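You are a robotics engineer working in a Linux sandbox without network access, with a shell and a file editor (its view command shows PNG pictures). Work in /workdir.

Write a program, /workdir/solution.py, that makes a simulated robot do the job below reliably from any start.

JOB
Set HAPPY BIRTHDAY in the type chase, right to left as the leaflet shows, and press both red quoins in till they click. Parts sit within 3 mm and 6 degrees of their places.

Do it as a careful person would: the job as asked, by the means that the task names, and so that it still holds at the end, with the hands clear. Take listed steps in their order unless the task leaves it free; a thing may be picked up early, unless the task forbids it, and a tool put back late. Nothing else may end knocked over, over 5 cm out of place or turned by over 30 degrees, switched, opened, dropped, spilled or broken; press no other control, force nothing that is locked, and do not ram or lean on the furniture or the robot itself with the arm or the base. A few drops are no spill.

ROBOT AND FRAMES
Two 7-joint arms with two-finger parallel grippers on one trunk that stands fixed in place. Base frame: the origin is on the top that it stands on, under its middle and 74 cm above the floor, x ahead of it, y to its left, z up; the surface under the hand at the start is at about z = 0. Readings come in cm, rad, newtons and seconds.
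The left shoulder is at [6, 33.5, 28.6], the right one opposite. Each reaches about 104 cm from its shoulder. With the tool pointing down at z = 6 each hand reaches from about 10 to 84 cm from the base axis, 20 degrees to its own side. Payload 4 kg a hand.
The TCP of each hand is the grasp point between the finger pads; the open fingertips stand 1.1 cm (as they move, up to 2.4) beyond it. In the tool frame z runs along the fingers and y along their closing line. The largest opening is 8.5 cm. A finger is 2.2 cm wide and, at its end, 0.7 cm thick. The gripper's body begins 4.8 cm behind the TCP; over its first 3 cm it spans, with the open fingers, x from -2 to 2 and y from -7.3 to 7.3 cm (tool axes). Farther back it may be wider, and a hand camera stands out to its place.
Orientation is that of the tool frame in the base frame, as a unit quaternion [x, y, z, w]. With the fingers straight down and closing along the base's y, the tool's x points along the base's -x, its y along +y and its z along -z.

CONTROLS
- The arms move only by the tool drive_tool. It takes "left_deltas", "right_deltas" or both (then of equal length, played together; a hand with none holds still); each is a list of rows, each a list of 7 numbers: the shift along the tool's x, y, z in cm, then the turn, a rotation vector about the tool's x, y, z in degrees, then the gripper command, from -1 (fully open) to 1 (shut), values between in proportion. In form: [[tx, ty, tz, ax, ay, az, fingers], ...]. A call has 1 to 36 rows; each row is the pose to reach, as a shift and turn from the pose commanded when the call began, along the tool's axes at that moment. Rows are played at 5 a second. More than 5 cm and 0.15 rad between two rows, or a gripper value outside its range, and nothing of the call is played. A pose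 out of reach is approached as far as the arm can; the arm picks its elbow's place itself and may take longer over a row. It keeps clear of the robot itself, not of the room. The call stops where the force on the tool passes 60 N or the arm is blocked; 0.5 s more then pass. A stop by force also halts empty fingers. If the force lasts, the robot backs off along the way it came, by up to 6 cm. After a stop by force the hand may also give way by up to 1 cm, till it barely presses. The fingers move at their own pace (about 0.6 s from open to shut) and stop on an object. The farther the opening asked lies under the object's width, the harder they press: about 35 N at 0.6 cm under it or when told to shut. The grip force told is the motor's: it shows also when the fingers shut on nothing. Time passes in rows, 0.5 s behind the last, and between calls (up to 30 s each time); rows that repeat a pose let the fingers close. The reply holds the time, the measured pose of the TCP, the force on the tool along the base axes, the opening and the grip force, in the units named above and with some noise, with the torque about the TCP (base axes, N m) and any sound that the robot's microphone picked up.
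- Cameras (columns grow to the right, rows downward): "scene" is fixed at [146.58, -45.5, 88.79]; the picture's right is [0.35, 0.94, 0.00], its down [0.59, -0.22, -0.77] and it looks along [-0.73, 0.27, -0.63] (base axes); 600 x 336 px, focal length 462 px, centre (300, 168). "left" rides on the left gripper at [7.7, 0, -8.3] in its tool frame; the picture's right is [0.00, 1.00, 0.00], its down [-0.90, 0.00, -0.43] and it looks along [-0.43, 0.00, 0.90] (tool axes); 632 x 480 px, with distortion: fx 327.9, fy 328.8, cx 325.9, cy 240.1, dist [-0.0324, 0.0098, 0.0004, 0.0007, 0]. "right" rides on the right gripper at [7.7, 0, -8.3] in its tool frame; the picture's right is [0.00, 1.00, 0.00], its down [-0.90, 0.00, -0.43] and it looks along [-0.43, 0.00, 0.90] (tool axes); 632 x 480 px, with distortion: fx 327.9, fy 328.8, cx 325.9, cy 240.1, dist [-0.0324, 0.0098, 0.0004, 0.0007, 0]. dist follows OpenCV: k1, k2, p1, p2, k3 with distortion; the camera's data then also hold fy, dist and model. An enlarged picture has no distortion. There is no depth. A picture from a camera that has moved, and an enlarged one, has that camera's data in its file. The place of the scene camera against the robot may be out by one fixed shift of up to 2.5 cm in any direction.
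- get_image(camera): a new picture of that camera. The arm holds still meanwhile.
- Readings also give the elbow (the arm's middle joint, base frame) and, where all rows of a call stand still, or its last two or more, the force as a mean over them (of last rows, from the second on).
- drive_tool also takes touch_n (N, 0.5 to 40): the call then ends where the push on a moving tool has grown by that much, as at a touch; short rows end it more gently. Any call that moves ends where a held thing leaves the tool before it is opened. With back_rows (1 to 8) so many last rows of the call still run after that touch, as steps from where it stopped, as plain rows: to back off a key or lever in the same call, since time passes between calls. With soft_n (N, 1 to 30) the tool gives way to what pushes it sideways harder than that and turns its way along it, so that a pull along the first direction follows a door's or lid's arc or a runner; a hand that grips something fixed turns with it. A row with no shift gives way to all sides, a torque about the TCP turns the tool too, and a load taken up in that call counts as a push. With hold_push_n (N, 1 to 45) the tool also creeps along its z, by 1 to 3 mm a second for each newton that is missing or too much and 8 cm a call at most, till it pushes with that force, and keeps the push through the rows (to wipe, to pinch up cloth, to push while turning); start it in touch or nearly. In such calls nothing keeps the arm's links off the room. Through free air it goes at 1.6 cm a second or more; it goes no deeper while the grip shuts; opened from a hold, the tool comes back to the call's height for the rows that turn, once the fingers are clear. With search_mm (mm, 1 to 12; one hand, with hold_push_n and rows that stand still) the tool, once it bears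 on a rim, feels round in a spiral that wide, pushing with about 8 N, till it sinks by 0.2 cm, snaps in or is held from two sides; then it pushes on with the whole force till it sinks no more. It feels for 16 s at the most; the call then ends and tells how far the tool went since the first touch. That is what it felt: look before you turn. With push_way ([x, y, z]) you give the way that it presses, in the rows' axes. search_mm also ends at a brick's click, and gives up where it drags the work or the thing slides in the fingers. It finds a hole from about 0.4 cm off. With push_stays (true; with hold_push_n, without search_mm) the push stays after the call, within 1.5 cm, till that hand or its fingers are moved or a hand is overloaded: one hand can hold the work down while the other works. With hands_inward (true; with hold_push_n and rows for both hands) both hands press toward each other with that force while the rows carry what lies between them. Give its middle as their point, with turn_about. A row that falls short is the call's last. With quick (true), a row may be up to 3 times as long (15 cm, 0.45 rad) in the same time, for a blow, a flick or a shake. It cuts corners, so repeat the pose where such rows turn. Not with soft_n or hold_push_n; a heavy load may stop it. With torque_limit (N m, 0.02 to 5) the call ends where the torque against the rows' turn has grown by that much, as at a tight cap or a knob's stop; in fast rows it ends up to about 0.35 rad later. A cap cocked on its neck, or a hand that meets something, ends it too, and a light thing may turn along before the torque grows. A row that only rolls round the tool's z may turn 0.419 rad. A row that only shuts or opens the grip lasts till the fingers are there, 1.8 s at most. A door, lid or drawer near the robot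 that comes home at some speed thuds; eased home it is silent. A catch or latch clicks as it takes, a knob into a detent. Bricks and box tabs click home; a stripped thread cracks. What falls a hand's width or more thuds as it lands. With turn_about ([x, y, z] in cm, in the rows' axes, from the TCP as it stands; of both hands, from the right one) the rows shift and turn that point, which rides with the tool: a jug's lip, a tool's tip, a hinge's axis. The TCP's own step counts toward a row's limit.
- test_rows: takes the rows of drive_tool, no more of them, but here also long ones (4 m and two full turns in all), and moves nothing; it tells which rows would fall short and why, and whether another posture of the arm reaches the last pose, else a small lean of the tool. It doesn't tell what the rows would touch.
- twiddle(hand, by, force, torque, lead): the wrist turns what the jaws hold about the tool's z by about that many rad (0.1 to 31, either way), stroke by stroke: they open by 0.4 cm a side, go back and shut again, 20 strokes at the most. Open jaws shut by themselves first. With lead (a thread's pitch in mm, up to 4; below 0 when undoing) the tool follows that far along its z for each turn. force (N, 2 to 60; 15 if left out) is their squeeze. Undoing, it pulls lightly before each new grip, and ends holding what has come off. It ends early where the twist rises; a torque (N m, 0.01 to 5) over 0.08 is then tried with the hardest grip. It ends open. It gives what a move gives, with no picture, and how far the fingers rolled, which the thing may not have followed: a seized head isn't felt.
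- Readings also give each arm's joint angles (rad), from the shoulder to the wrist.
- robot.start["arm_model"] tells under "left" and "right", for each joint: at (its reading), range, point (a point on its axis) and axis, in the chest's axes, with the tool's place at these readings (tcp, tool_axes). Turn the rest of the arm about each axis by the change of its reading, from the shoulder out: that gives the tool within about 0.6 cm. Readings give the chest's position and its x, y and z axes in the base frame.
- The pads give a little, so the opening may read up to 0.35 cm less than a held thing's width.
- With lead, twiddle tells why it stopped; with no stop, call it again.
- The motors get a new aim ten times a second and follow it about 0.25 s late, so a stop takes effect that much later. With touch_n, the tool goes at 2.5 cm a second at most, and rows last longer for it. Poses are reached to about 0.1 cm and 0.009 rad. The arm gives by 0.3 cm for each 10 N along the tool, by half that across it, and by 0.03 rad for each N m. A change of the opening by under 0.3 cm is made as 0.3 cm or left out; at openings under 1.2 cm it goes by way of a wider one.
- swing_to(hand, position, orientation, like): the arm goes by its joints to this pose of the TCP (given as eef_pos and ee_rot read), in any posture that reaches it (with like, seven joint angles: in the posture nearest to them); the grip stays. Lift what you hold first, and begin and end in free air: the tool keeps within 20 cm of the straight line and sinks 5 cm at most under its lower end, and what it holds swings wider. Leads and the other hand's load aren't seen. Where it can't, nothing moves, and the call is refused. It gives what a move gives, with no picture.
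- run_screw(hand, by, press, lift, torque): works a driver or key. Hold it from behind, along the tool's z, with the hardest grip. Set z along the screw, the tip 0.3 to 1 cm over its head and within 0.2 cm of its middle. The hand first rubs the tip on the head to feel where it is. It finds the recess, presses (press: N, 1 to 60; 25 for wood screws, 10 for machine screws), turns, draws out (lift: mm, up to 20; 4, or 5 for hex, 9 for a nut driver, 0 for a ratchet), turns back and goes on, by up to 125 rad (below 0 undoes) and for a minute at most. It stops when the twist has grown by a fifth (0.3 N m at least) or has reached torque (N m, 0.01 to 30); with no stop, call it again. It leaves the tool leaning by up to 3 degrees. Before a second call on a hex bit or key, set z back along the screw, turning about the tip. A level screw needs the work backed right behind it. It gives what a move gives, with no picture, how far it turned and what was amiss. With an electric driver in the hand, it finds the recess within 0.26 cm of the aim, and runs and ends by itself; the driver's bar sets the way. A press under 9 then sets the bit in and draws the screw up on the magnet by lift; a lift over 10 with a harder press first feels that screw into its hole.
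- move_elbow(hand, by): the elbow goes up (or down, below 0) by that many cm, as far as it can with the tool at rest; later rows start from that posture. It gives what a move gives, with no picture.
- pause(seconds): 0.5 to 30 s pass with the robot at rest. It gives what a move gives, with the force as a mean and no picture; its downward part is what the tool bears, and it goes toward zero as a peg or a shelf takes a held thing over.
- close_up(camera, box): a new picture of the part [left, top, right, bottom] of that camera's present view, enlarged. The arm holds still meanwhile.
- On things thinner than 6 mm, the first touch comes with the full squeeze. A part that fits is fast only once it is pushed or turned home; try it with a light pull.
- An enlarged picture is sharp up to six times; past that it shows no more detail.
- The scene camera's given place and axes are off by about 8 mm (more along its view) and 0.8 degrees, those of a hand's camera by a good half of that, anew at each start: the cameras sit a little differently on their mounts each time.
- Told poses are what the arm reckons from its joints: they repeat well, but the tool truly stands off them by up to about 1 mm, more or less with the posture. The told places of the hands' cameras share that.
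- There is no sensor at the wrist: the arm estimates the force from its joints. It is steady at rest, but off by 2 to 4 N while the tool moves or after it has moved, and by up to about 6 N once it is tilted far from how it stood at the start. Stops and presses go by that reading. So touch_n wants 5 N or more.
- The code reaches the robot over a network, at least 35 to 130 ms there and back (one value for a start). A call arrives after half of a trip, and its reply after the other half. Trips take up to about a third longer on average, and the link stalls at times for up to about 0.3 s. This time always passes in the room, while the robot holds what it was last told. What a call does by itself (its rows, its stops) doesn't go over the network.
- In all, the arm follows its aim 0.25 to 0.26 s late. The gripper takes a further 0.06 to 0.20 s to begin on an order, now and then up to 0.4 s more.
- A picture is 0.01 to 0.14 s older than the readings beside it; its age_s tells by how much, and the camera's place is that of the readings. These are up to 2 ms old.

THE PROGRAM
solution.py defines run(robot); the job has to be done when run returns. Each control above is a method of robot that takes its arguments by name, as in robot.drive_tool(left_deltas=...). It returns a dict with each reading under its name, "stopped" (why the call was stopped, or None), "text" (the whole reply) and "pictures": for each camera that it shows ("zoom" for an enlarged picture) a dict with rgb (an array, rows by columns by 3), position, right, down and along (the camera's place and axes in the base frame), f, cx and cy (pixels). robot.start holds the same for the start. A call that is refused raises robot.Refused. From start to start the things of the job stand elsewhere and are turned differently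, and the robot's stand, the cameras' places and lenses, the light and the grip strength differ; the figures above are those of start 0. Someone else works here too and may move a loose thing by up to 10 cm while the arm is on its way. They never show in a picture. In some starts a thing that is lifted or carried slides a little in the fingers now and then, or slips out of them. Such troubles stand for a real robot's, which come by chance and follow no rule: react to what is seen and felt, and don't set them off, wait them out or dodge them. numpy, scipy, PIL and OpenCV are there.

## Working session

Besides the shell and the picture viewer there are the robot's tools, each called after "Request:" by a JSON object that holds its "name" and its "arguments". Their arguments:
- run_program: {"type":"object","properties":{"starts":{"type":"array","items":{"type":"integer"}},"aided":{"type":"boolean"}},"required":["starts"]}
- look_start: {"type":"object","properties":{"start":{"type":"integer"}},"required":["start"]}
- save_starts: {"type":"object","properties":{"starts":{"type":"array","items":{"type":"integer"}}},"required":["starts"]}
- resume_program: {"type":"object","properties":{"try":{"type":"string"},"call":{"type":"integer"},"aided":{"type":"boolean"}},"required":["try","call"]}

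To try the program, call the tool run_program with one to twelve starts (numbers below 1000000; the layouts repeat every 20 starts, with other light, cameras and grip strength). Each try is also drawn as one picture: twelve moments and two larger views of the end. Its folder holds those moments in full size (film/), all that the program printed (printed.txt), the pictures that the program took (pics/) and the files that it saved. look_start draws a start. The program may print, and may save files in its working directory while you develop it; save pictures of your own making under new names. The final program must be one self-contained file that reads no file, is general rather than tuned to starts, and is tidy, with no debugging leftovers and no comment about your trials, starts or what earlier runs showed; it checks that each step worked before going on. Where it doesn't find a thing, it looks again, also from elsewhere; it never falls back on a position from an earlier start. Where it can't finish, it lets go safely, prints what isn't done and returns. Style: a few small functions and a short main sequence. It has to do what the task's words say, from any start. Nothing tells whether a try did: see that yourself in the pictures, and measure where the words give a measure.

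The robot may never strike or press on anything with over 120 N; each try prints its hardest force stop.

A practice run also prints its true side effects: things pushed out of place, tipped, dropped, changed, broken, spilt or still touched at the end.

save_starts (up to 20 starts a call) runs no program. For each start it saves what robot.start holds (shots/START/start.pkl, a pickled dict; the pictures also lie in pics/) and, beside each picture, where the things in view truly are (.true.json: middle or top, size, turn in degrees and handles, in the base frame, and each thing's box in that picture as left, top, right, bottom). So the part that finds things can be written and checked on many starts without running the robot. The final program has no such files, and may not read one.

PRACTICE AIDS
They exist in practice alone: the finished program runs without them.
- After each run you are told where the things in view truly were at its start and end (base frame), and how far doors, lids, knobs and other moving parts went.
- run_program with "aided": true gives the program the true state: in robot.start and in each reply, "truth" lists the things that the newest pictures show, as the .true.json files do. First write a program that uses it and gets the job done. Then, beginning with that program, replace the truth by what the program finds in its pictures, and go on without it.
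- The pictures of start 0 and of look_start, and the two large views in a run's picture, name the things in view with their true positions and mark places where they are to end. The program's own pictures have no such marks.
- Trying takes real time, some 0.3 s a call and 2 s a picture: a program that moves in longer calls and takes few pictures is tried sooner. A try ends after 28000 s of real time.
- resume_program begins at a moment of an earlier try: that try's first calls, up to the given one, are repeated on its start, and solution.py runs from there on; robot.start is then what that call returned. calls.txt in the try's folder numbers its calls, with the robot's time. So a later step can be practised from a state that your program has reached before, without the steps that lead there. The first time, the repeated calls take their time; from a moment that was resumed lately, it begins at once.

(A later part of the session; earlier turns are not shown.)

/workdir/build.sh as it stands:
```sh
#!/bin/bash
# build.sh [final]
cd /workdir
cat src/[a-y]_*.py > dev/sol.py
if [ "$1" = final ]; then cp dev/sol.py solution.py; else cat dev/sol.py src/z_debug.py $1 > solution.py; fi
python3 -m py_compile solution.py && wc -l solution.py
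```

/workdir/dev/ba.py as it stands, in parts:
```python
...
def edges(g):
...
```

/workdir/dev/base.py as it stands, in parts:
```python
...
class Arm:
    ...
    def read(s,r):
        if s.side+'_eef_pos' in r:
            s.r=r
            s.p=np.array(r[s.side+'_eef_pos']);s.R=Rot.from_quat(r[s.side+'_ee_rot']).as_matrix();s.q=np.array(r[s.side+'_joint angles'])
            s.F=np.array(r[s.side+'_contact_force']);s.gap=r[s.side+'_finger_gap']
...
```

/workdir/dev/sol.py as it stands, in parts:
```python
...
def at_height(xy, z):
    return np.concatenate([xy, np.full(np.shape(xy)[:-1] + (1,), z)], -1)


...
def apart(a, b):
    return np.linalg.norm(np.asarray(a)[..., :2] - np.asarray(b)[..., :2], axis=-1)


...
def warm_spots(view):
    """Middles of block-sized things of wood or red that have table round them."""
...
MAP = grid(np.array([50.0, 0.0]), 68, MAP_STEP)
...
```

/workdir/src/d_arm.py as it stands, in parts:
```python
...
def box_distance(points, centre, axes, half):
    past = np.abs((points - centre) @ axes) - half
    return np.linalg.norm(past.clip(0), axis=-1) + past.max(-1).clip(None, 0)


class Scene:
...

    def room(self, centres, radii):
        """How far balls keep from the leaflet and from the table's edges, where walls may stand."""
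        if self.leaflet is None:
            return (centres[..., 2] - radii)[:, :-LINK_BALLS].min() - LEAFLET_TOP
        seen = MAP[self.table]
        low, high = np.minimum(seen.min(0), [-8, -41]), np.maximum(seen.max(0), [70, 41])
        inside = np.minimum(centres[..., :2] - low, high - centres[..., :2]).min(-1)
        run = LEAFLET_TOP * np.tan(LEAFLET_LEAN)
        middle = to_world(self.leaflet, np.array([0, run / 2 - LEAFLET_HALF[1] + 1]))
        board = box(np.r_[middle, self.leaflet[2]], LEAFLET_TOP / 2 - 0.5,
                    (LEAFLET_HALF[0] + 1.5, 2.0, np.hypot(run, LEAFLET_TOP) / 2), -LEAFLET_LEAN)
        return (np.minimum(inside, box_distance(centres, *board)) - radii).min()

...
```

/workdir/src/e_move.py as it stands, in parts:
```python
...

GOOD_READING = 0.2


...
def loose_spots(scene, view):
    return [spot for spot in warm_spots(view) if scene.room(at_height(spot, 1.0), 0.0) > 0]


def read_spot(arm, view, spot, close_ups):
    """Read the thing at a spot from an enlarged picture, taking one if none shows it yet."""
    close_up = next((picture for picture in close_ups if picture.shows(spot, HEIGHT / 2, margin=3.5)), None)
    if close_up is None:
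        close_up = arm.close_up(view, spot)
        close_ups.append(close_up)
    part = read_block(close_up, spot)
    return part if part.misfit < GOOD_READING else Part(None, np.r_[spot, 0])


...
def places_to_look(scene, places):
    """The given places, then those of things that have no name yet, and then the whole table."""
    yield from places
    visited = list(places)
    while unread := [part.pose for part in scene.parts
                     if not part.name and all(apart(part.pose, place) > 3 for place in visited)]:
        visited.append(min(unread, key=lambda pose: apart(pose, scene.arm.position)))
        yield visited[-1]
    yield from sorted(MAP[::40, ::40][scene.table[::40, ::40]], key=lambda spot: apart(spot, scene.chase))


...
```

```bash
cd /workdir && dev/lg 018_start16 all | grep -v "  drive " | head -150
```

```text
[   0    0.0     0] > survey 
[   3    6.1     3]     swing r [ 33.  -20.   33.5] err [0.05 0.01 0.02] q [ 0.23  0.32 -0.05  1.51 -0.16  1.78  2.76] gap 8.52 F [ 0.4 -2.4 -0.6]
[   5    8.5     5]     swing l [33.  20.  33.5] err [-0.03  0.01 -0.05] q [ 0.24  0.31 -0.04  1.52 -0.17  1.78  2.77] gap 8.52 F [-0.2 -1.7  0.5]
[   7   10.4     6]     swing r [ 55.  -20.   33.5] err [ 0.05  0.03 -0.04] q [ 0.25  0.48 -0.01  1.14  0.    1.53  2.78] gap 8.52 F [-1.8  0.3 -0.2]
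[   9   12.3     8]     swing l [55.  20.  33.5] err [ 0.06  0.03 -0.05] q [ 0.24  0.48 -0.04  1.14  0.02  1.52  2.78] gap 8.52 F [-1.3 -0.2 -1.9]
[  10   12.3    10] < survey None chase [29.    0.    4.75] leaflet [57.5   4.5   4.82] table [ -7.5 -64.5] [77.5 65. ] [ 39.81 -11.48] [ 49.56 -23.48] [29.83 25.74] [32.58 14.24] [  9.65 -22.01] [ 13.65 -26.51] [ 14.9  
[  10   12.3    10] > calibrate  left
[  10   12.3    10] > aim_camera  [28.83  5.  ] 18 (left) [4.75 4.45 5.05] (0 0.30)
[  11   15.5    11]     swing r [ 38. -28.  44.] err [-0.05  0.01  0.01] q [ 0.18  0.03  0.03  1.4  -0.    1.71  2.59] gap 8.52 F [ 0.2  0.7 -1. ]
[  12   30.7    19]     swing l [28.03  2.08 10.09] err [ 0.03 -0.01  0.08] q [ 0.98  0.47  0.04  2.03 -0.03  0.65 -2.23] gap 8.52 F [ 0.5 -0.6  0.4]
[  13   30.7    19] > aim_camera  [29.14 -4.  ] 18 (left) [4.75 4.45 5.05] (0 0.30)
[  14   32.3    20]     swing l [28.35 -6.91 10.09] err [-0.01 -0.05 -0.09] q [ 1.08  0.6   0.03  1.76 -0.02  0.78 -2.35] gap 8.52 F [-1.3  0.3 -1.3]
[  15   32.3    21] > aim_camera  [29.17 -5.  ] 18 (left) [7.89 7.59 8.19] (0 0.30)
[  16   40.5    25]     swing l [28.18 -2.14 10.09] err [-0.05 -0.01 -0.02] q [ 0.98  0.53 -0.03  1.91  0.02  0.71  0.21] gap 8.52 F [ 0.7  0.4 -2.1]
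[  17   40.5    25] > aim_camera  [28.86  4.  ] 18 (left) [7.89 7.59 8.19] (0 0.30)
[  18   42.1    26]     swing l [27.87  6.85 10.09] err [0.03 0.01 0.02] q [ 0.83  0.41 -0.04  2.15  0.03  0.59  0.33] gap 8.52 F [ 0.   0.5 -0.3]
[  19   42.1    27] < calibrate None [28.84 -0.01  4.71] [-0.24 -0.13 -0.09] [-0.02  0.11 -0.09]
[  19   42.1    27] > calibrate  right
[  19   42.1    27] > aim_camera  [28.83  4.99] 18 (right) [4.71 4.41 5.01] (0 0.30)
[  20   49.5    30]     swing l [38. 28. 44.] err [-0.02 -0.   -0.06] q [ 0.16  0.03  0.01  1.41 -0.    1.71  2.59] gap 8.52 F [ 0.4  1.1 -0.1]
[  21   55.2    33]     swing r [29.73  2.11 10.09] err [ 0.02 -0.06 -0.04] q [ 0.99  0.54  0.03  1.88 -0.02  0.72  0.92] gap 8.52 F [-0.7 -0.5  0. ]
[  22   55.2    34] > aim_camera  [28.85 -4.01] 18 (right) [4.71 4.41 5.01] (0 0.30)
[  23   56.6    34]     swing r [29.75 -6.89 10.09] err [-0.02  0.    0.01] q [ 0.84  0.43  0.01  2.11 -0.01  0.61  1.05] gap 8.52 F [-0.3  0.5 -0.5]
[  24   56.6    35] > aim_camera  [28.85 -5.01] 18 (right) [7.86 7.56 8.16] (0 0.30)
[  25   66.8    40]     swing r [27.95 -2.13 10.09] err [-0.03 -0.01  0.05] q [ 0.96  0.47  0.02  2.03 -0.01  0.65 -2.21] gap 8.52 F [ 0.3 -1.5 -1.1]
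[  26   66.8    41] > aim_camera  [28.83  3.99] 18 (right) [7.86 7.56 8.16] (0 0.30)
[  27   68.4    42]     swing r [27.93  6.87 10.09] err [0.02 0.06 0.  ] q [ 1.09  0.59  0.04  1.77 -0.03  0.78 -2.31] gap 8.52 F [-0.6 -1.4 -0.9]
[  28   68.4    43] < calibrate None [29.05 -0.08  4.71] [ 0.14 -0.01 -0.49] [-0.23  0.01 -0.21]
[  28   68.4    43] > bring  0
[  28   68.4    43] > aim_camera  [32.58 14.24  0.  ] 28
[  29   70.8    44]     swing r [32.37 14.6  19.75] err [0.01 0.04 0.  ] q [ 1.06  0.64 -0.01  1.31  0.01  1.19 -2.12] gap 8.52 F [ 0.4 -1.1 -1.9]
[  31   70.8    45] < read_block Y[ 32.5   13.8  141.54]b0.0m0.03 
[  32   70.8    46] < read_block T[  29.65   25.06 -168.07]b0.0m0.03 
[  33   70.8    47] < read_block D[ 19.16  13.21 -16.32]b0.0m0.05 
[  33   70.8    47] < read_block A[  20.59   20.08 -116.24]b0.0m0.03 
[  33   70.8    47] < read_block N[ 22.8   28.66 -90.43]b0.0m0.05 
[  33   70.8    48] < read_block E[ 28.46  31.2  116.4 ]b0.0m0.23 
[  34   70.8    50] < read_block I[  13.21   24.73 -129.58]b0.0m0.17 
[  34   70.8    50] > aim_camera  [28.59 31.71  0.  ] 28
[  35   70.8    50]   REFUSED swing_to right [28.17 31.71 19.75] it found no way there; nothing moved
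[  35   70.8    50]     swing r [32.37 14.6  19.75] err [0.01 0.04 0.  ] q [ 1.06  0.64 -0.01  1.31  0.01  1.19 -2.12] gap 8.52 F [ 0.4 -1.1 -1.9]
[  36   70.8    50]   REFUSED swing_to right [31.25 23.64 22.79] it found no way there; nothing moved
[  36   70.8    50]     swing r [32.37 14.6  19.75] err [0.01 0.04 0.  ] q [ 1.06  0.64 -0.01  1.31  0.01  1.19 -2.12] gap 8.52 F [ 0.4 -1.1 -1.9]
[  37   70.8    50]   REFUSED swing_to right [28.23 31.92 19.75] it found no way there; nothing moved
[  37   70.8    50]     swing r [32.37 14.6  19.75] err [0.01 0.04 0.  ] q [ 1.06  0.64 -0.01  1.31  0.01  1.19 -2.12] gap 8.52 F [ 0.4 -1.1 -1.9]
[  38   70.8    50]   REFUSED swing_to right [31.33 23.83 22.83] it found no way there; nothing moved
[  38   70.8    50]     swing r [32.37 14.6  19.75] err [0.01 0.04 0.  ] q [ 1.06  0.64 -0.01  1.31  0.01  1.19 -2.12] gap 8.52 F [ 0.4 -1.1 -1.9]
[  39   70.8    51]   REFUSED swing_to right [28.38 32.07 19.75] it found no way there; nothing moved
[  39   70.8    51]     swing r [32.37 14.6  19.75] err [0.01 0.04 0.  ] q [ 1.06  0.64 -0.01  1.31  0.01  1.19 -2.12] gap 8.52 F [ 0.4 -1.1 -1.9]
[  40   70.8    51]   REFUSED swing_to right [31.45 24.   22.87] it found no way there; nothing moved
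[  40   70.8    51]     swing r [32.37 14.6  19.75] err [0.01 0.04 0.  ] q [ 1.06  0.64 -0.01  1.31  0.01  1.19 -2.12] gap 8.52 F [ 0.4 -1.1 -1.9]
[  41   70.8    51]   REFUSED swing_to right [28.59 32.13 19.75] it found no way there; nothing moved
[  41   70.8    51]     swing r [32.37 14.6  19.75] err [0.01 0.04 0.  ] q [ 1.06  0.64 -0.01  1.31  0.01  1.19 -2.12] gap 8.52 F [ 0.4 -1.1 -1.9]
[  42   70.8    51]   REFUSED swing_to right [31.58 24.08 22.9 ] it found no way there; nothing moved
[  42   70.8    51]     swing r [32.37 14.6  19.75] err [0.01 0.04 0.  ] q [ 1.06  0.64 -0.01  1.31  0.01  1.19 -2.12] gap 8.52 F [ 0.4 -1.1 -1.9]
[  43   70.8    51]   REFUSED swing_to right [31.16 27.26 19.03] it found no way there; nothing moved
[  43   70.8    51]     swing r [32.37 14.6  19.75] err [0.01 0.04 0.  ] q [ 1.06  0.64 -0.01  1.31  0.01  1.19 -2.12] gap 8.52 F [ 0.4 -1.1 -1.9]
[  44   75.4    52]     swing r [31.23 20.27 21.45] err [-0.01  0.   -0.04] q [ 1.06  0.68  0.    1.19 -0.14  1.2  -2.06] gap 8.52 F [-0.5 -1.2 -1.1]
[  45   75.4    52]   REFUSED swing_to right [31.16 27.26 19.03] it found no way there; nothing moved
[  45   75.4    52]     swing r [31.23 20.27 21.45] err [-0.01  0.   -0.04] q [ 1.06  0.68  0.    1.19 -0.14  1.2  -2.06] gap 8.52 F [-0.5 -1.2 -1.1]
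[  46   75.4    52]   REFUSED swing_to right [28.23 31.5  19.75] it found no way there; nothing moved
[  46   75.4    52]     swing r [31.23 20.27 21.45] err [-0.01  0.   -0.04] q [ 1.06  0.68  0.    1.19 -0.14  1.2  -2.06] gap 8.52 F [-0.5 -1.2 -1.1]
[  47   75.4    52]   REFUSED swing_to right [30.08 25.89 23.46] it found no way there; nothing moved
[  47   75.4    52]     swing r [31.23 20.27 21.45] err [-0.01  0.   -0.04] q [ 1.06  0.68  0.    1.19 -0.14  1.2  -2.06] gap 8.52 F [-0.5 -1.2 -1.1]
[  48   78.1    53]     swing r [28.59 26.57 19.03] err [0.01 0.03 0.02] q [ 1.17  0.68  0.04  1.3  -0.19  0.9  -2.62] gap 8.52 F [-0.3 -0.8 -0.1]
[  50   78.1    55] < read_block I[ 28.35  31.39 117.56]b0.0m0.06 
[  50   78.1    55] > aim_camera  [17.65 -7.51  0.  ] 28
[  51   81.7    57]     swing r [17.65 -7.09 19.75] err [-0.02 -0.01  0.05] q [ 1.14  0.09  0.    2.15 -0.    0.9  -2.72] gap 8.52 F [ 0.  -0.6 -1.3]
[  53   81.7    59] < read_block P[ 17.55  -7.73 -41.07]b0.0m0.04 
[  54   81.7    60] < read_block E[ 23.16 -17.33 -88.02]b0.0m0.04 
[  54   81.7    60] < read_block quoin[  27.75  -13.29 -119.12]b0.0m0.00 
[  55   81.7    61] < read_block H[ 39.52 -11.69 172.64]b0.0m0.05 
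[  55   81.7    61] > approach  H [31.85 -4.78  4.71]
[  56   89.5    64]     swing r [ 39.85 -11.73   8.35] err [-0.04  0.   -0.02] q [ 0.55  0.54 -0.    1.98 -0.    0.63 -0.69] gap 8.52 F [-0.5 -0.7 -0.9]
[  57   90.7    64] < hover_over (G(right tw0 ln0 sh-0.33 pl1.1 direct) H[ 39.52 -11.69 172.64]b0.0m0.05) 
[  59   90.7    66] < read_block H[ 39.59 -11.71 172.49]b0.0m0.04 
[  60   90.7    66] < approach (G(right tw0 ln0 sh-0.33 pl1.1 direct) H[ 39.59 -11.71 172.49]b0.0m0.04) 
[  65   97.2    70] > set_part  0 [31.85 -4.78  4.71]
[  66  102.1    74]     swing r [31.85 -4.45  9.15] err [-0.01  0.   -0.03] q [ 0.8   0.5  -0.05  2.02  0.04  0.63  0.7 ] gap 2.4 F [ 0.3 -0.7 -0.3]
[  67  102.1    75] < measure_chase None [29.06 -0.09] 270.00 HELD H off [ 0.12  0.06 -0.03] yaw -90.0 tilt 0
[  78  114.6    86] < lower_into_slot 4.00 asked 4.00 sideways -0.10
[  83  120.4    90]   verify H[ 31.85  -4.75 -89.33]b0.8m0.10 [-0.02  0.04  0.01]
[  83  120.4    90] < set_part None ends [3.74 8.08]
[  83  120.4    90] > bring  0
[  83  120.4    90] > approach  A [31.86 -2.81  4.71]
[  84  123.8    92]     swing r [20.69 20.28  8.35] err [-0.01  0.03 -0.03] q [ 1.3   0.79  0.    1.42  0.    0.93 -0.19] gap 3.4 F [ 0.8 -0.2 -0.7]
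[  85  124.8    93] < hover_over (G(right tw0 ln0 sh-0.23 pl1.1 direct) A[  20.59   20.08 -116.24]b0.0m0.03) 
[  87  124.8    94] < read_block A[  20.62   20.02 -116.14]b0.0m0.03 
[  88  124.8    94] < approach (G(right tw0 ln0 sh-0.23 pl1.1 direct) A[  20.62   20.02 -116.14]b0.0m0.03) 
[  93  131.3    98] > set_part  0 [31.86 -2.81  4.71]
[  94  134.6   101]     swing r [31.86 -2.58  9.15] err [-0.03  0.    0.01] q [ 0.83  0.52 -0.05  1.97  0.04  0.65  0.67] gap 2.4 F [-0.7  0.2 -1.5]
[  95  134.6   101] < measure_chase None [29.09 -0.06] 269.97 HELD A off [-0.01 -0.03  0.03] yaw -90.0 tilt 0
[  98  138.9   105] < lower_into_slot 2.02 asked 2.02 sideways -0.09
[ 103  145.4   111]   verify A[ 31.86  -2.87 -89.89]b0.8m0.05 [-0.02 -0.09  0.  ]
[ 103  145.4   111] < set_part None ends [1.79 8.08]
[ 103  145.4   111] > bring  0
[ 103  145.4   111] > approach  P [31.89 -1.03  4.71]
[ 104  147.9   112]     swing r [17.22 -7.45  8.35] err [-0.01 -0.03  0.01] q [ 1.12  0.36 -0.04  2.35  0.03  0.42  1.24] gap 3.4 F [ 1.6  0.  -0.9]
[ 105  148.9   113] < hover_over (G(right tw0 ln0 sh-0.43 pl1.1 direct) P[ 17.55  -7.73 -41.07]b0.0m0.04) 
[ 107  148.9   114] < read_block P[ 17.56  -7.77 -41.17]b0.0m0.05 
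[ 108  148.9   114] < approach (G(right tw0 ln0 sh-0.43 pl1.1 direct) P[ 17.56  -7.77 -41.17]b0.0m0.05) 
[ 113  155.4   118] > set_part  0 [31.89 -1.03  4.71]
[ 114  157.8   120]     swing r [31.89 -0.6   9.15] err [0.04 0.   0.  ] q [ 0.88  0.55 -0.02  1.92  0.02  0.68  0.65] gap 2.4 F [-0.6 -1.  -0.7]
[ 115  157.8   121] < measure_chase None [29.07 -0.07] 269.98 HELD P off [-0.13 -0.03 -0.06] yaw -90.0 tilt 0
[ 118  162.2   125] < lower_into_slot 0.27 asked 0.27 sideways -0.09
[ 123  168.2   130]   verify P[ 31.85  -0.99 -88.67]b0.8m0.08 [-0.02  0.05  0.02]
[ 123  168.2   130] < set_part None ends [0.1  8.08]
[ 123  168.2   130] > bring  0
[ 123  168.2   130] > aim_camera  [ 29.38 -21.58   0.  ] 28
[ 124  170.7   131]     swing r [ 29.38 -22.    19.75] err [ 0.   -0.03 -0.01] q [ 0.43  0.04 -0.    2.22  0.01  0.88  1.13] gap 3.4 F [-0.7  0.  -0.6]
[ 127  172.1   134] < read_block A[ 28.56 -21.27  35.88]b0.0m0.02 
[ 127  172.1   134] < read_block A[ 28.56 -21.27  35.86]b0.0m0.02 
[ 128  172.1   135] < read_block R[ 27.56 -31.74 -55.58]b0.0m0.04 
[ 129  172.1   136] < read_block B[ 13.51 -26.84  37.02]b0.0m0.05 
[ 129  172.1   136] < read_block H[ 14.66 -31.28 122.83]b0.0m0.05 
[ 130  172.1   137] < read_block quoin[   9.56  -22.16 -122.94]b0.0m0.00 
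[ 131  172.1   138] < read_block Y[  49.28  -23.58 -174.74]b0.0m0.04 
[ 131  172.1   138] > aim_camera  [22. -8.] 28
[ 132  176.8   140]     swing r [22.36 -8.21 19.75] err [-0.02 -0.05 -0.01] q [ 0.92  0.13 -0.07  2.12  0.01  0.9   1.62] gap 8.52 F [-0.5 -0.5 -1.8]
[ 133  176.8   141] > aim_camera  [22. 12.] 28
[ 134  179.4   142]     swing r [22.36 11.79 19.75] err [-0.08 -0.02 -0.03] q [ 1.2   0.5  -0.03  1.57  0.01  1.08  1.39] gap 8.52 F [-0.3 -0.5 -1.6]
[ 136  179.4   144] < read_block D[ 19.2   13.17 -16.26]b0.0m0.04 
[ 136  179.4   144] > aim_camera  [42. -8.] 28
[ 137  182.5   145]     swing r [42.   -8.42 19.75] err [ 0.02 -0.05  0.  ] q [ 0.58  0.41 -0.02  1.71  0.01  1.02  0.96] gap 8.52 F [ 0.5 -0.6  0.2]
[ 138  182.5   146] > aim_camera  [42. 12.] 28
[ 139  184.9   147]     swing r [42.   11.58 19.75] err [-0.02  0.03  0.03] q [ 0.87  0.71 -0.05  1.18  0.04  1.26  0.65] gap 8.52 F [-0.6 -1.  -0.5]
[ 140  184.9   148] > aim_camera  [ 2. -8.] 28
[ 141  188.7   150]     swing r [ 2.   -8.42 19.75] err [-0.02 -0.03  0.06] q [ 1.59  0.01 -0.14  2.24  0.    0.88 -0.16] gap 8.52 F [0.8 0.4 0.1]
[ 142  188.7   151] > aim_camera  [ 22. -28.] 28
[ 143  191.9   153]     swing r [ 22.   -22.86  19.03] err [ 0.01 -0.04  0.02] q [0.9  0.06 0.03 2.28 0.22 1.04 0.56] gap 8.52 F [-0.3  0.9 -1.2]
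[ 145  191.9   154] < read_block N[  23.45  -64.19 -136.36]b0.0m0.68 
[ 145  191.9   155] < read_block N[ 18.98 -64.55  41.2 ]b0.0m0.70 
[ 145  191.9   155] < read_block N[ 28.16 -64.29  46.87]b0.0m0.71 
[ 145  191.9   155] < read_block N[ 28.4  -64.3   47.04]b0.0m0.71 
[ 145  191.9   156] < read_block N[ 28.59 -64.41 -38.55]b0.0m0.71 
[ 145  191.9   156] < read_block N[ 28.83 -64.45 141.51]b0.0m0.72 
[ 145  191.9   157] < read_block N[ 28.76 -64.45 141.44]b0.0m0.72 
[ 145  191.9   157] < read_block N[ 28.7  -64.44 141.41]b0.0m0.72 
[ 145  191.9   158] < read_block N[ 28.78 -64.45 141.47]b0.0m0.72 
[ 145  191.9   158] < read_block N[ 28.72 -64.44 141.43]b0.0m0.72 
[ 145  191.9   158] < read_block N[ 30.08 -64.49 142.23]b0.0m0.71 
[ 146  191.9   161] < read_block N[ 29.07 -64.47 141.69]b0.0m0.72 
[ 146  191.9   162] < read_block N[ 29.3  -64.48 141.76]b0.0m0.72 
[ 146  191.9   162] < read_block N[ 30.54 -64.34 145.  ]b0.0m0.70 
[ 146  191.9   162] < read_block N[ 30.48 -64.34 145.05]b0.0m0.70 
[ 146  191.9   163] < read_block N[ 30.56 -64.34 -35.02]b0.0m0.70 
[ 146  191.9   163] > aim_camera  [ 2. 12.] 28
[ 147  201.2   165]     swing r [ 2.   11.58 19.75] err [-0.07  0.05  0.01] q [ 1.66  0.43  0.    1.67  0.    1.03 -0.09] gap 8.52 F [-1.1 -1.2  0.4]
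[ 148  201.2   166] > aim_camera  [ 42. -28.] 28
[ 149  206.1   169]     swing r [ 41.79 -27.64  19.75] err [-0.   -0.04  0.01] q [ 0.17  0.26  0.03  1.94 -0.02  0.94 -1.17] gap 8.52 F [-0.6  0.2 -1.3]
```

```bash
cd /workdir && ls runs/018_start16/pics | head -40; cat dev/m.py; cat dev/lib.py; grep -h "read_block" runs/018*/log.txt | sed 's/.*b0.0m//' | sort -n | uniq -c
```

```text
000_left.json
000_left.png
000_right.json
000_right.png
000_scene.json
000_scene.png
005_right.json
005_right.png
007_left.json
007_left.png
009_right.json
009_right.png
012_left.json
012_left.png
016_left.json
016_left.png
018_left.json
018_left.png
021_left.json
021_left.png
023_left.json
023_left.png
028_right.json
028_right.png
030_right.json
030_right.png
033_right.json
033_right.png
035_right.json
035_right.png
037_right.json
037_right.png
038_zoom.json
038_zoom.png
039_zoom.json
039_zoom.png
040_zoom.json
040_zoom.png
041_zoom.json
041_zoom.png
import cv2,numpy as np,sys
# montage: m.py out cols scale files...
out,cols,sc=sys.argv[1],int(sys.argv[2]),float(sys.argv[3]);fs=sys.argv[4:]
ims=[]
for f in fs:
    im=cv2.imread(f); c=np.zeros((480,632,3),np.uint8); k=min(632/im.shape[1],480/im.shape[0]); im=cv2.resize(im,None,fx=k,fy=k); c[:im.shape[0],:im.shape[1]]=im[:480,:632]
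    c=cv2.resize(c,None,fx=sc,fy=sc,interpolation=cv2.INTER_AREA if sc<1 else cv2.INTER_CUBIC)
    cv2.putText(c,f.split('/')[-1][:-4],(4,14),0,.5,(0,255,255),1);ims.append(c)
while len(ims)%cols: ims.append(np.zeros_like(ims[0]))
cv2.imwrite('/workdir/view/'+out+'.png',np.vstack([np.hstack(ims[i:i+cols]) for i in range(0,len(ims),cols)]))
import pickle,time,sys,json,glob
exec(''.join(open('/workdir/src/'+f).read() for f in('a_head.py','b_view.py','c_find.py')))
np.set_printoptions(precision=3,suppress=True,linewidth=160)
def load(path):
    j=json.load(open(path+'.json')); j={k:(np.array(v) if isinstance(v,list) else v) for k,v in j.items()}
    j['rgb']=cv2.imread(path+'.png')[...,::-1].copy()
    return j
def overlay(view,part,k=8,half=45,size=None):
    w,d,h=size or (WIDTHS[part.name],DEPTH,HEIGHT)
    c=view.pixels(part.pose[:2],part.base+1).astype(int)
    im=cv2.copyMakeBorder(view.picture['rgb'][...,::-1],half,half,half,half,0)[c[1]:c[1]+2*half,c[0]:c[0]+2*half]
    im=cv2.resize(im,None,fx=k,fy=k,interpolation=cv2.INTER_CUBIC)
    cs=to_world(part.pose,np.array([[-1,-1],[1,-1],[1,1],[-1,1]])*[w/2,d/2])
    P=[(view.pixels(cs,part.base+z)-c+half)*k for z in(0,h)]
    for p in P:
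        for q in p: cv2.circle(im,tuple(np.int32(q)),3,(255,255,0),-1)
    cv2.polylines(im,[np.int32(P[1])],True,(255,255,0),1)
    return im
     21 0.00 
     15 0.01 
     36 0.02 
     74 0.03 
     81 0.04 
     51 0.05 
      6 0.06 
      7 0.07 
      2 0.09 
      1 0.10 
      1 0.12 
      2 0.13 
      1 0.14 
      1 0.15 
      1 0.17 
      1 0.18 
      1 0.20 
      1 0.21 
      2 0.23 
      1 0.24 
      1 0.25 
      1 0.28 
      2 0.29 
      2 0.30 
      1 0.32 
      2 0.34 
      1 0.35 
      1 0.38 
      2 0.40 
      1 0.46 
      2 0.50 
      8 0.51 
      2 0.52 
      2 0.53 
      2 0.54 
      2 0.55 
      2 0.56 
      2 0.57 
      1 0.66 
      1 0.67 
     15 0.68 
      4 0.69 
      6 0.70 
      6 0.71 
     16 0.72 
      4 0.74 
      2 0.75 
     10 0.76 
```

```bash
cd /workdir && P=runs/018_start16/pics; python3 dev/m.py a 3 0.8 $P/037_right.png $P/038_zoom.png $P/039_zoom.png $P/040_zoom.png $P/041_zoom.png $P/000_scene.png; grep -h "read_block" runs/018*/log.txt | grep -E "m0\.(0[7-9]|1.|2.)"
```

```text
[  33   60.1    41] < read_block I[  28.48  -17.43 -101.95]b0.0m0.07 
[  35   60.1    43] < read_block P[28.44 16.57 30.38]b0.0m0.21 
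[ 228  298.1   258] < read_block B[ 79.68 -18.14  56.7 ]b0.0m0.07 
[  37   82.0    57] < read_block P[  39.16   21.91 -163.78]b0.0m0.12 
[  38   82.0    58] < read_block P[35.59 29.28 11.81]b0.0m0.29 
[  33   70.8    48] < read_block E[ 28.46  31.2  116.4 ]b0.0m0.23 
[  34   70.8    50] < read_block I[  13.21   24.73 -129.58]b0.0m0.17 
[  35   62.2    46] < read_block R[ 78.29  -7.7  -89.09]b0.0m0.29 
[  37   62.2    49] < read_block N[83.62 12.15 -0.18]b0.0m0.07 
[  42   68.3    54] < read_block B[61.9  -3.48 12.23]b0.0m0.28 
[ 156  227.8   193] < read_block Y[78.16 -7.66 88.08]b0.0m0.23 
[  35   56.1    42] < read_block A[  16.47  -13.69 -157.26]b0.0m0.25 
[  81  122.4    99] < read_block P[  63.6   -14.23 -150.93]b0.0m0.09 
[  83  122.4   100] < read_block R[ 57.44 -26.68  37.  ]b0.0m0.20 
[ 124  177.6   144] < read_block Y[87.54  3.75  4.39]b0.0m0.09 
[ 177  258.7   213] < read_block quoin[80.74 -4.59 14.45]b0.0m0.07 
[ 193  279.4   230] < read_block I[48.28  1.31 85.08]b0.0m0.10 
[ 274  378.7   309] < read_block I[49.98  5.95 84.8 ]b0.0m0.07 
[ 355  482.6   392] < read_block I[ 26.51 -11.24 -71.68]b0.0m0.18 
[  33   70.7    47] < read_block I[  29.8   -14.23 -179.04]b0.0m0.13 
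[  37   70.7    52] < read_block P[  14.51  -13.21 -132.65]b0.0m0.15 
[ 222  342.9   286] < read_block N[ 26.2  -12.21  -0.83]b0.0m0.07 
[  42  104.0    67] < read_block N[23.01 23.66 87.77]b0.0m0.14 
[ 153  257.9   198] < read_block T[ 28.49  32.24 168.19]b0.0m0.13 
[ 114  148.2   124] < read_block R[86.08 -5.6  16.69]b0.0m0.24 
[ 301  409.9   335] < read_block H[  87.83  -21.45 -108.32]b0.0m0.07 
```

View /workdir/view/a.png

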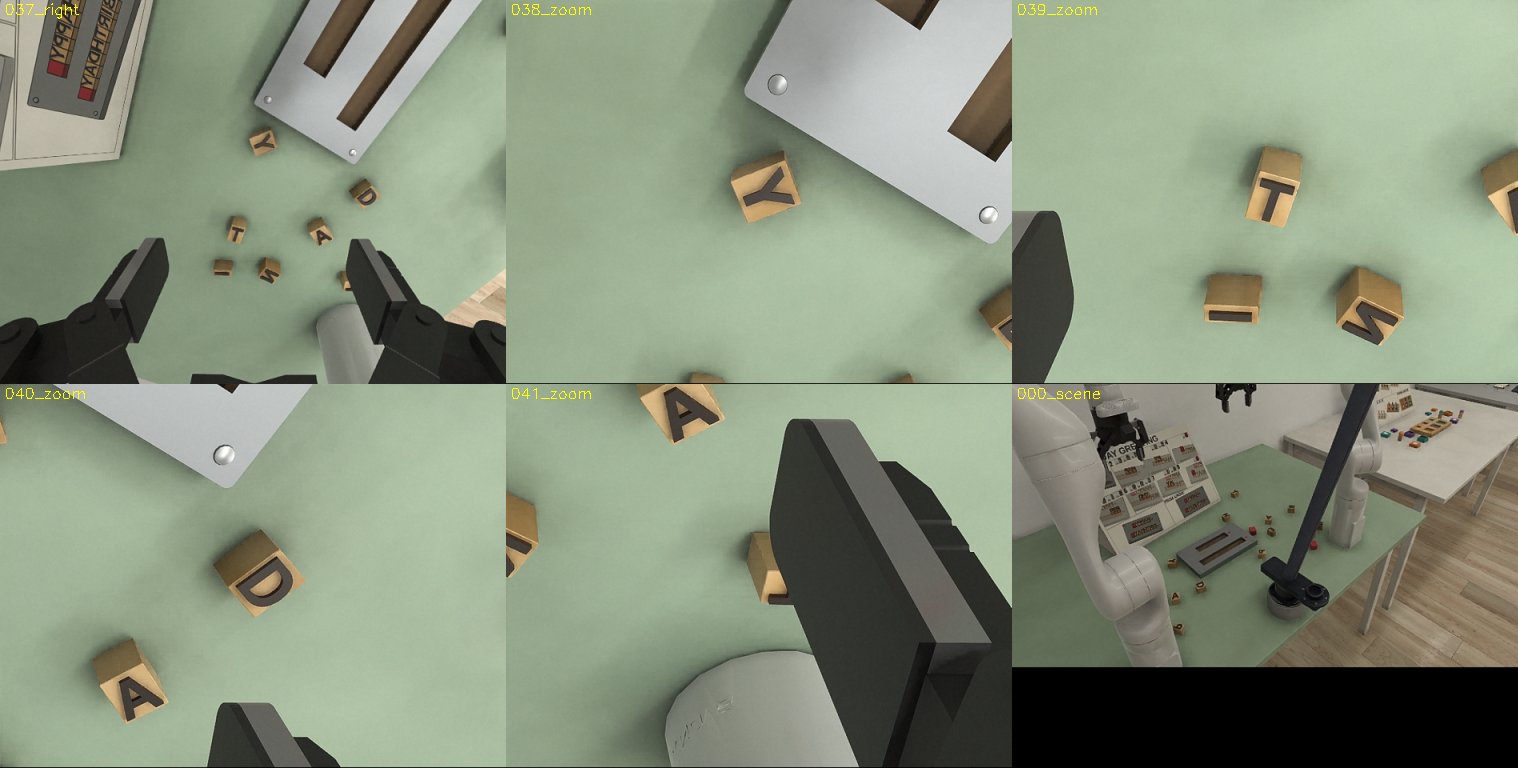

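```bash
cd /workdir && python3 - <<'E'
import re
p='src/e_move.py'; s=open(p).read()
s=s.replace("GOOD_READING = 0.2\n","FAIR_READING, SURE_READING = 0.2, 0.1\n")
s=s.replace("part.misfit < GOOD_READING","part.misfit < FAIR_READING")
s=s.replace('''    return [spot for spot in warm_spots(view) if scene.room(at_height(spot, 1.0), 0.0) > 0]
''','''    return [spot for spot in warm_spots(view) if scene.inside(spot) > 2.5 and scene.room(at_height(spot, 1.0), 0.0) > 0]
''')
s=s.replace('''    """The given places, then those of things that have no name yet, and then the whole table."""
    yield from places
    visited = list(places)
    while unread := [part.pose for part in scene.parts
                     if not part.name and all(apart(part.pose, place) > 3 for place in visited)]:
        visited.append(min(unread, key=lambda pose: apart(pose, scene.arm.position)))
        yield visited[-1]
    yield from sorted(MAP[::40, ::40][scene.table[::40, ::40]], key=lambda spot: apart(spot, scene.chase))
''','''    """The given places, then those of things that aren't read for sure, and then the whole table."""
    yield from places
    visited = list(places)
    while doubtful := [part.pose for part in scene.parts if (not part.name or part.misfit > SURE_READING)
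                       and all(apart(part.pose, place) > 3 for place in visited)]:
        visited.append(min(doubtful, key=lambda pose: apart(pose, scene.arm.position)))
        yield visited[-1]
    spots = MAP[::40, ::40][scene.table[::40, ::40]]
    yield from sorted(spots[(scene.inside(spots) > 12) & (spots[:, 0] > 10)], key=lambda spot: apart(spot, scene.chase))
''')
open(p,'w').write(s)
p='src/d_arm.py'; s=open(p).read()
s=s.replace('''    def room(self, centres, radii):
''','''    def inside(self, points):
        """How far points lie within the table's edges."""
        seen = MAP[self.table]
        low, high = np.minimum(seen.min(0), [-8, -41]), np.maximum(seen.max(0), [70, 41])
        return np.minimum(points[..., :2] - low, high - points[..., :2]).min(-1)

    def room(self, centres, radii):
''')
s=s.replace('''        seen = MAP[self.table]
        low, high = np.minimum(seen.min(0), [-8, -41]), np.maximum(seen.max(0), [70, 41])
        inside = np.minimum(centres[..., :2] - low, high - centres[..., :2]).min(-1)
        run =''','''        run =''')
s=s.replace("np.minimum(inside, box_distance(centres, *board))","np.minimum(self.inside(centres), box_distance(centres, *board))")
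open(p,'w').write(s)
E
grep -h "< survey" runs/018*/log.txt | cut -c1-140; ./build.sh
```

```text
[  10   12.0     9] < survey None chase [54.5 -5.5  0. ] leaflet [54.5  26.5   0.21] table [ -8. -42.] [118.  42.] [ 28.57 -16.94] [ 28.57 -
[  10   24.1    15] < survey None chase [29.   -5.5   4.68] leaflet [57.    0.5   4.96] table [ -8. -68.] [79.  61.5] [28.67 13.82] [ 32.42 
[  10   12.3    10] < survey None chase [29.    0.    4.75] leaflet [57.5   4.5   4.82] table [ -7.5 -64.5] [77.5 65. ] [ 39.81 -11.48] [ 49
[  10   11.2    10] < survey None chase [54.5   5.5   3.14] leaflet [ 59.   -25.5    3.14] table [ -8.5 -43. ] [118.  42.] [33.15 -6.64] [38
[  10   12.5    10] < survey None chase [55. -6.  0.] leaflet [63.5  24.   -0.24] table [ -8.5 -43. ] [118.  44.] [40.68 -7.91] [ 45.43 -19.
[  10   24.4    15] < survey None chase [55. -6.  0.] leaflet [46.   18.5   0.03] table [ -8. -42.] [118.  43.] [ 40.16 -11.03] [ 41.41 -21.
[  10   24.1    15] < survey None chase [29.   -5.    4.68] leaflet [59.   -6.5   4.78] table [ -8. -68.] [78.5 61. ] [ 34.61 -21.57] [34.61
[  10   13.0    10] < survey None chase [55.5 -6.   0. ] leaflet [43.   22.    0.14] table [ -8. -43.] [118.   42.5] [23.64  0.57] [ 27.39 -
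1114 solution.py
```

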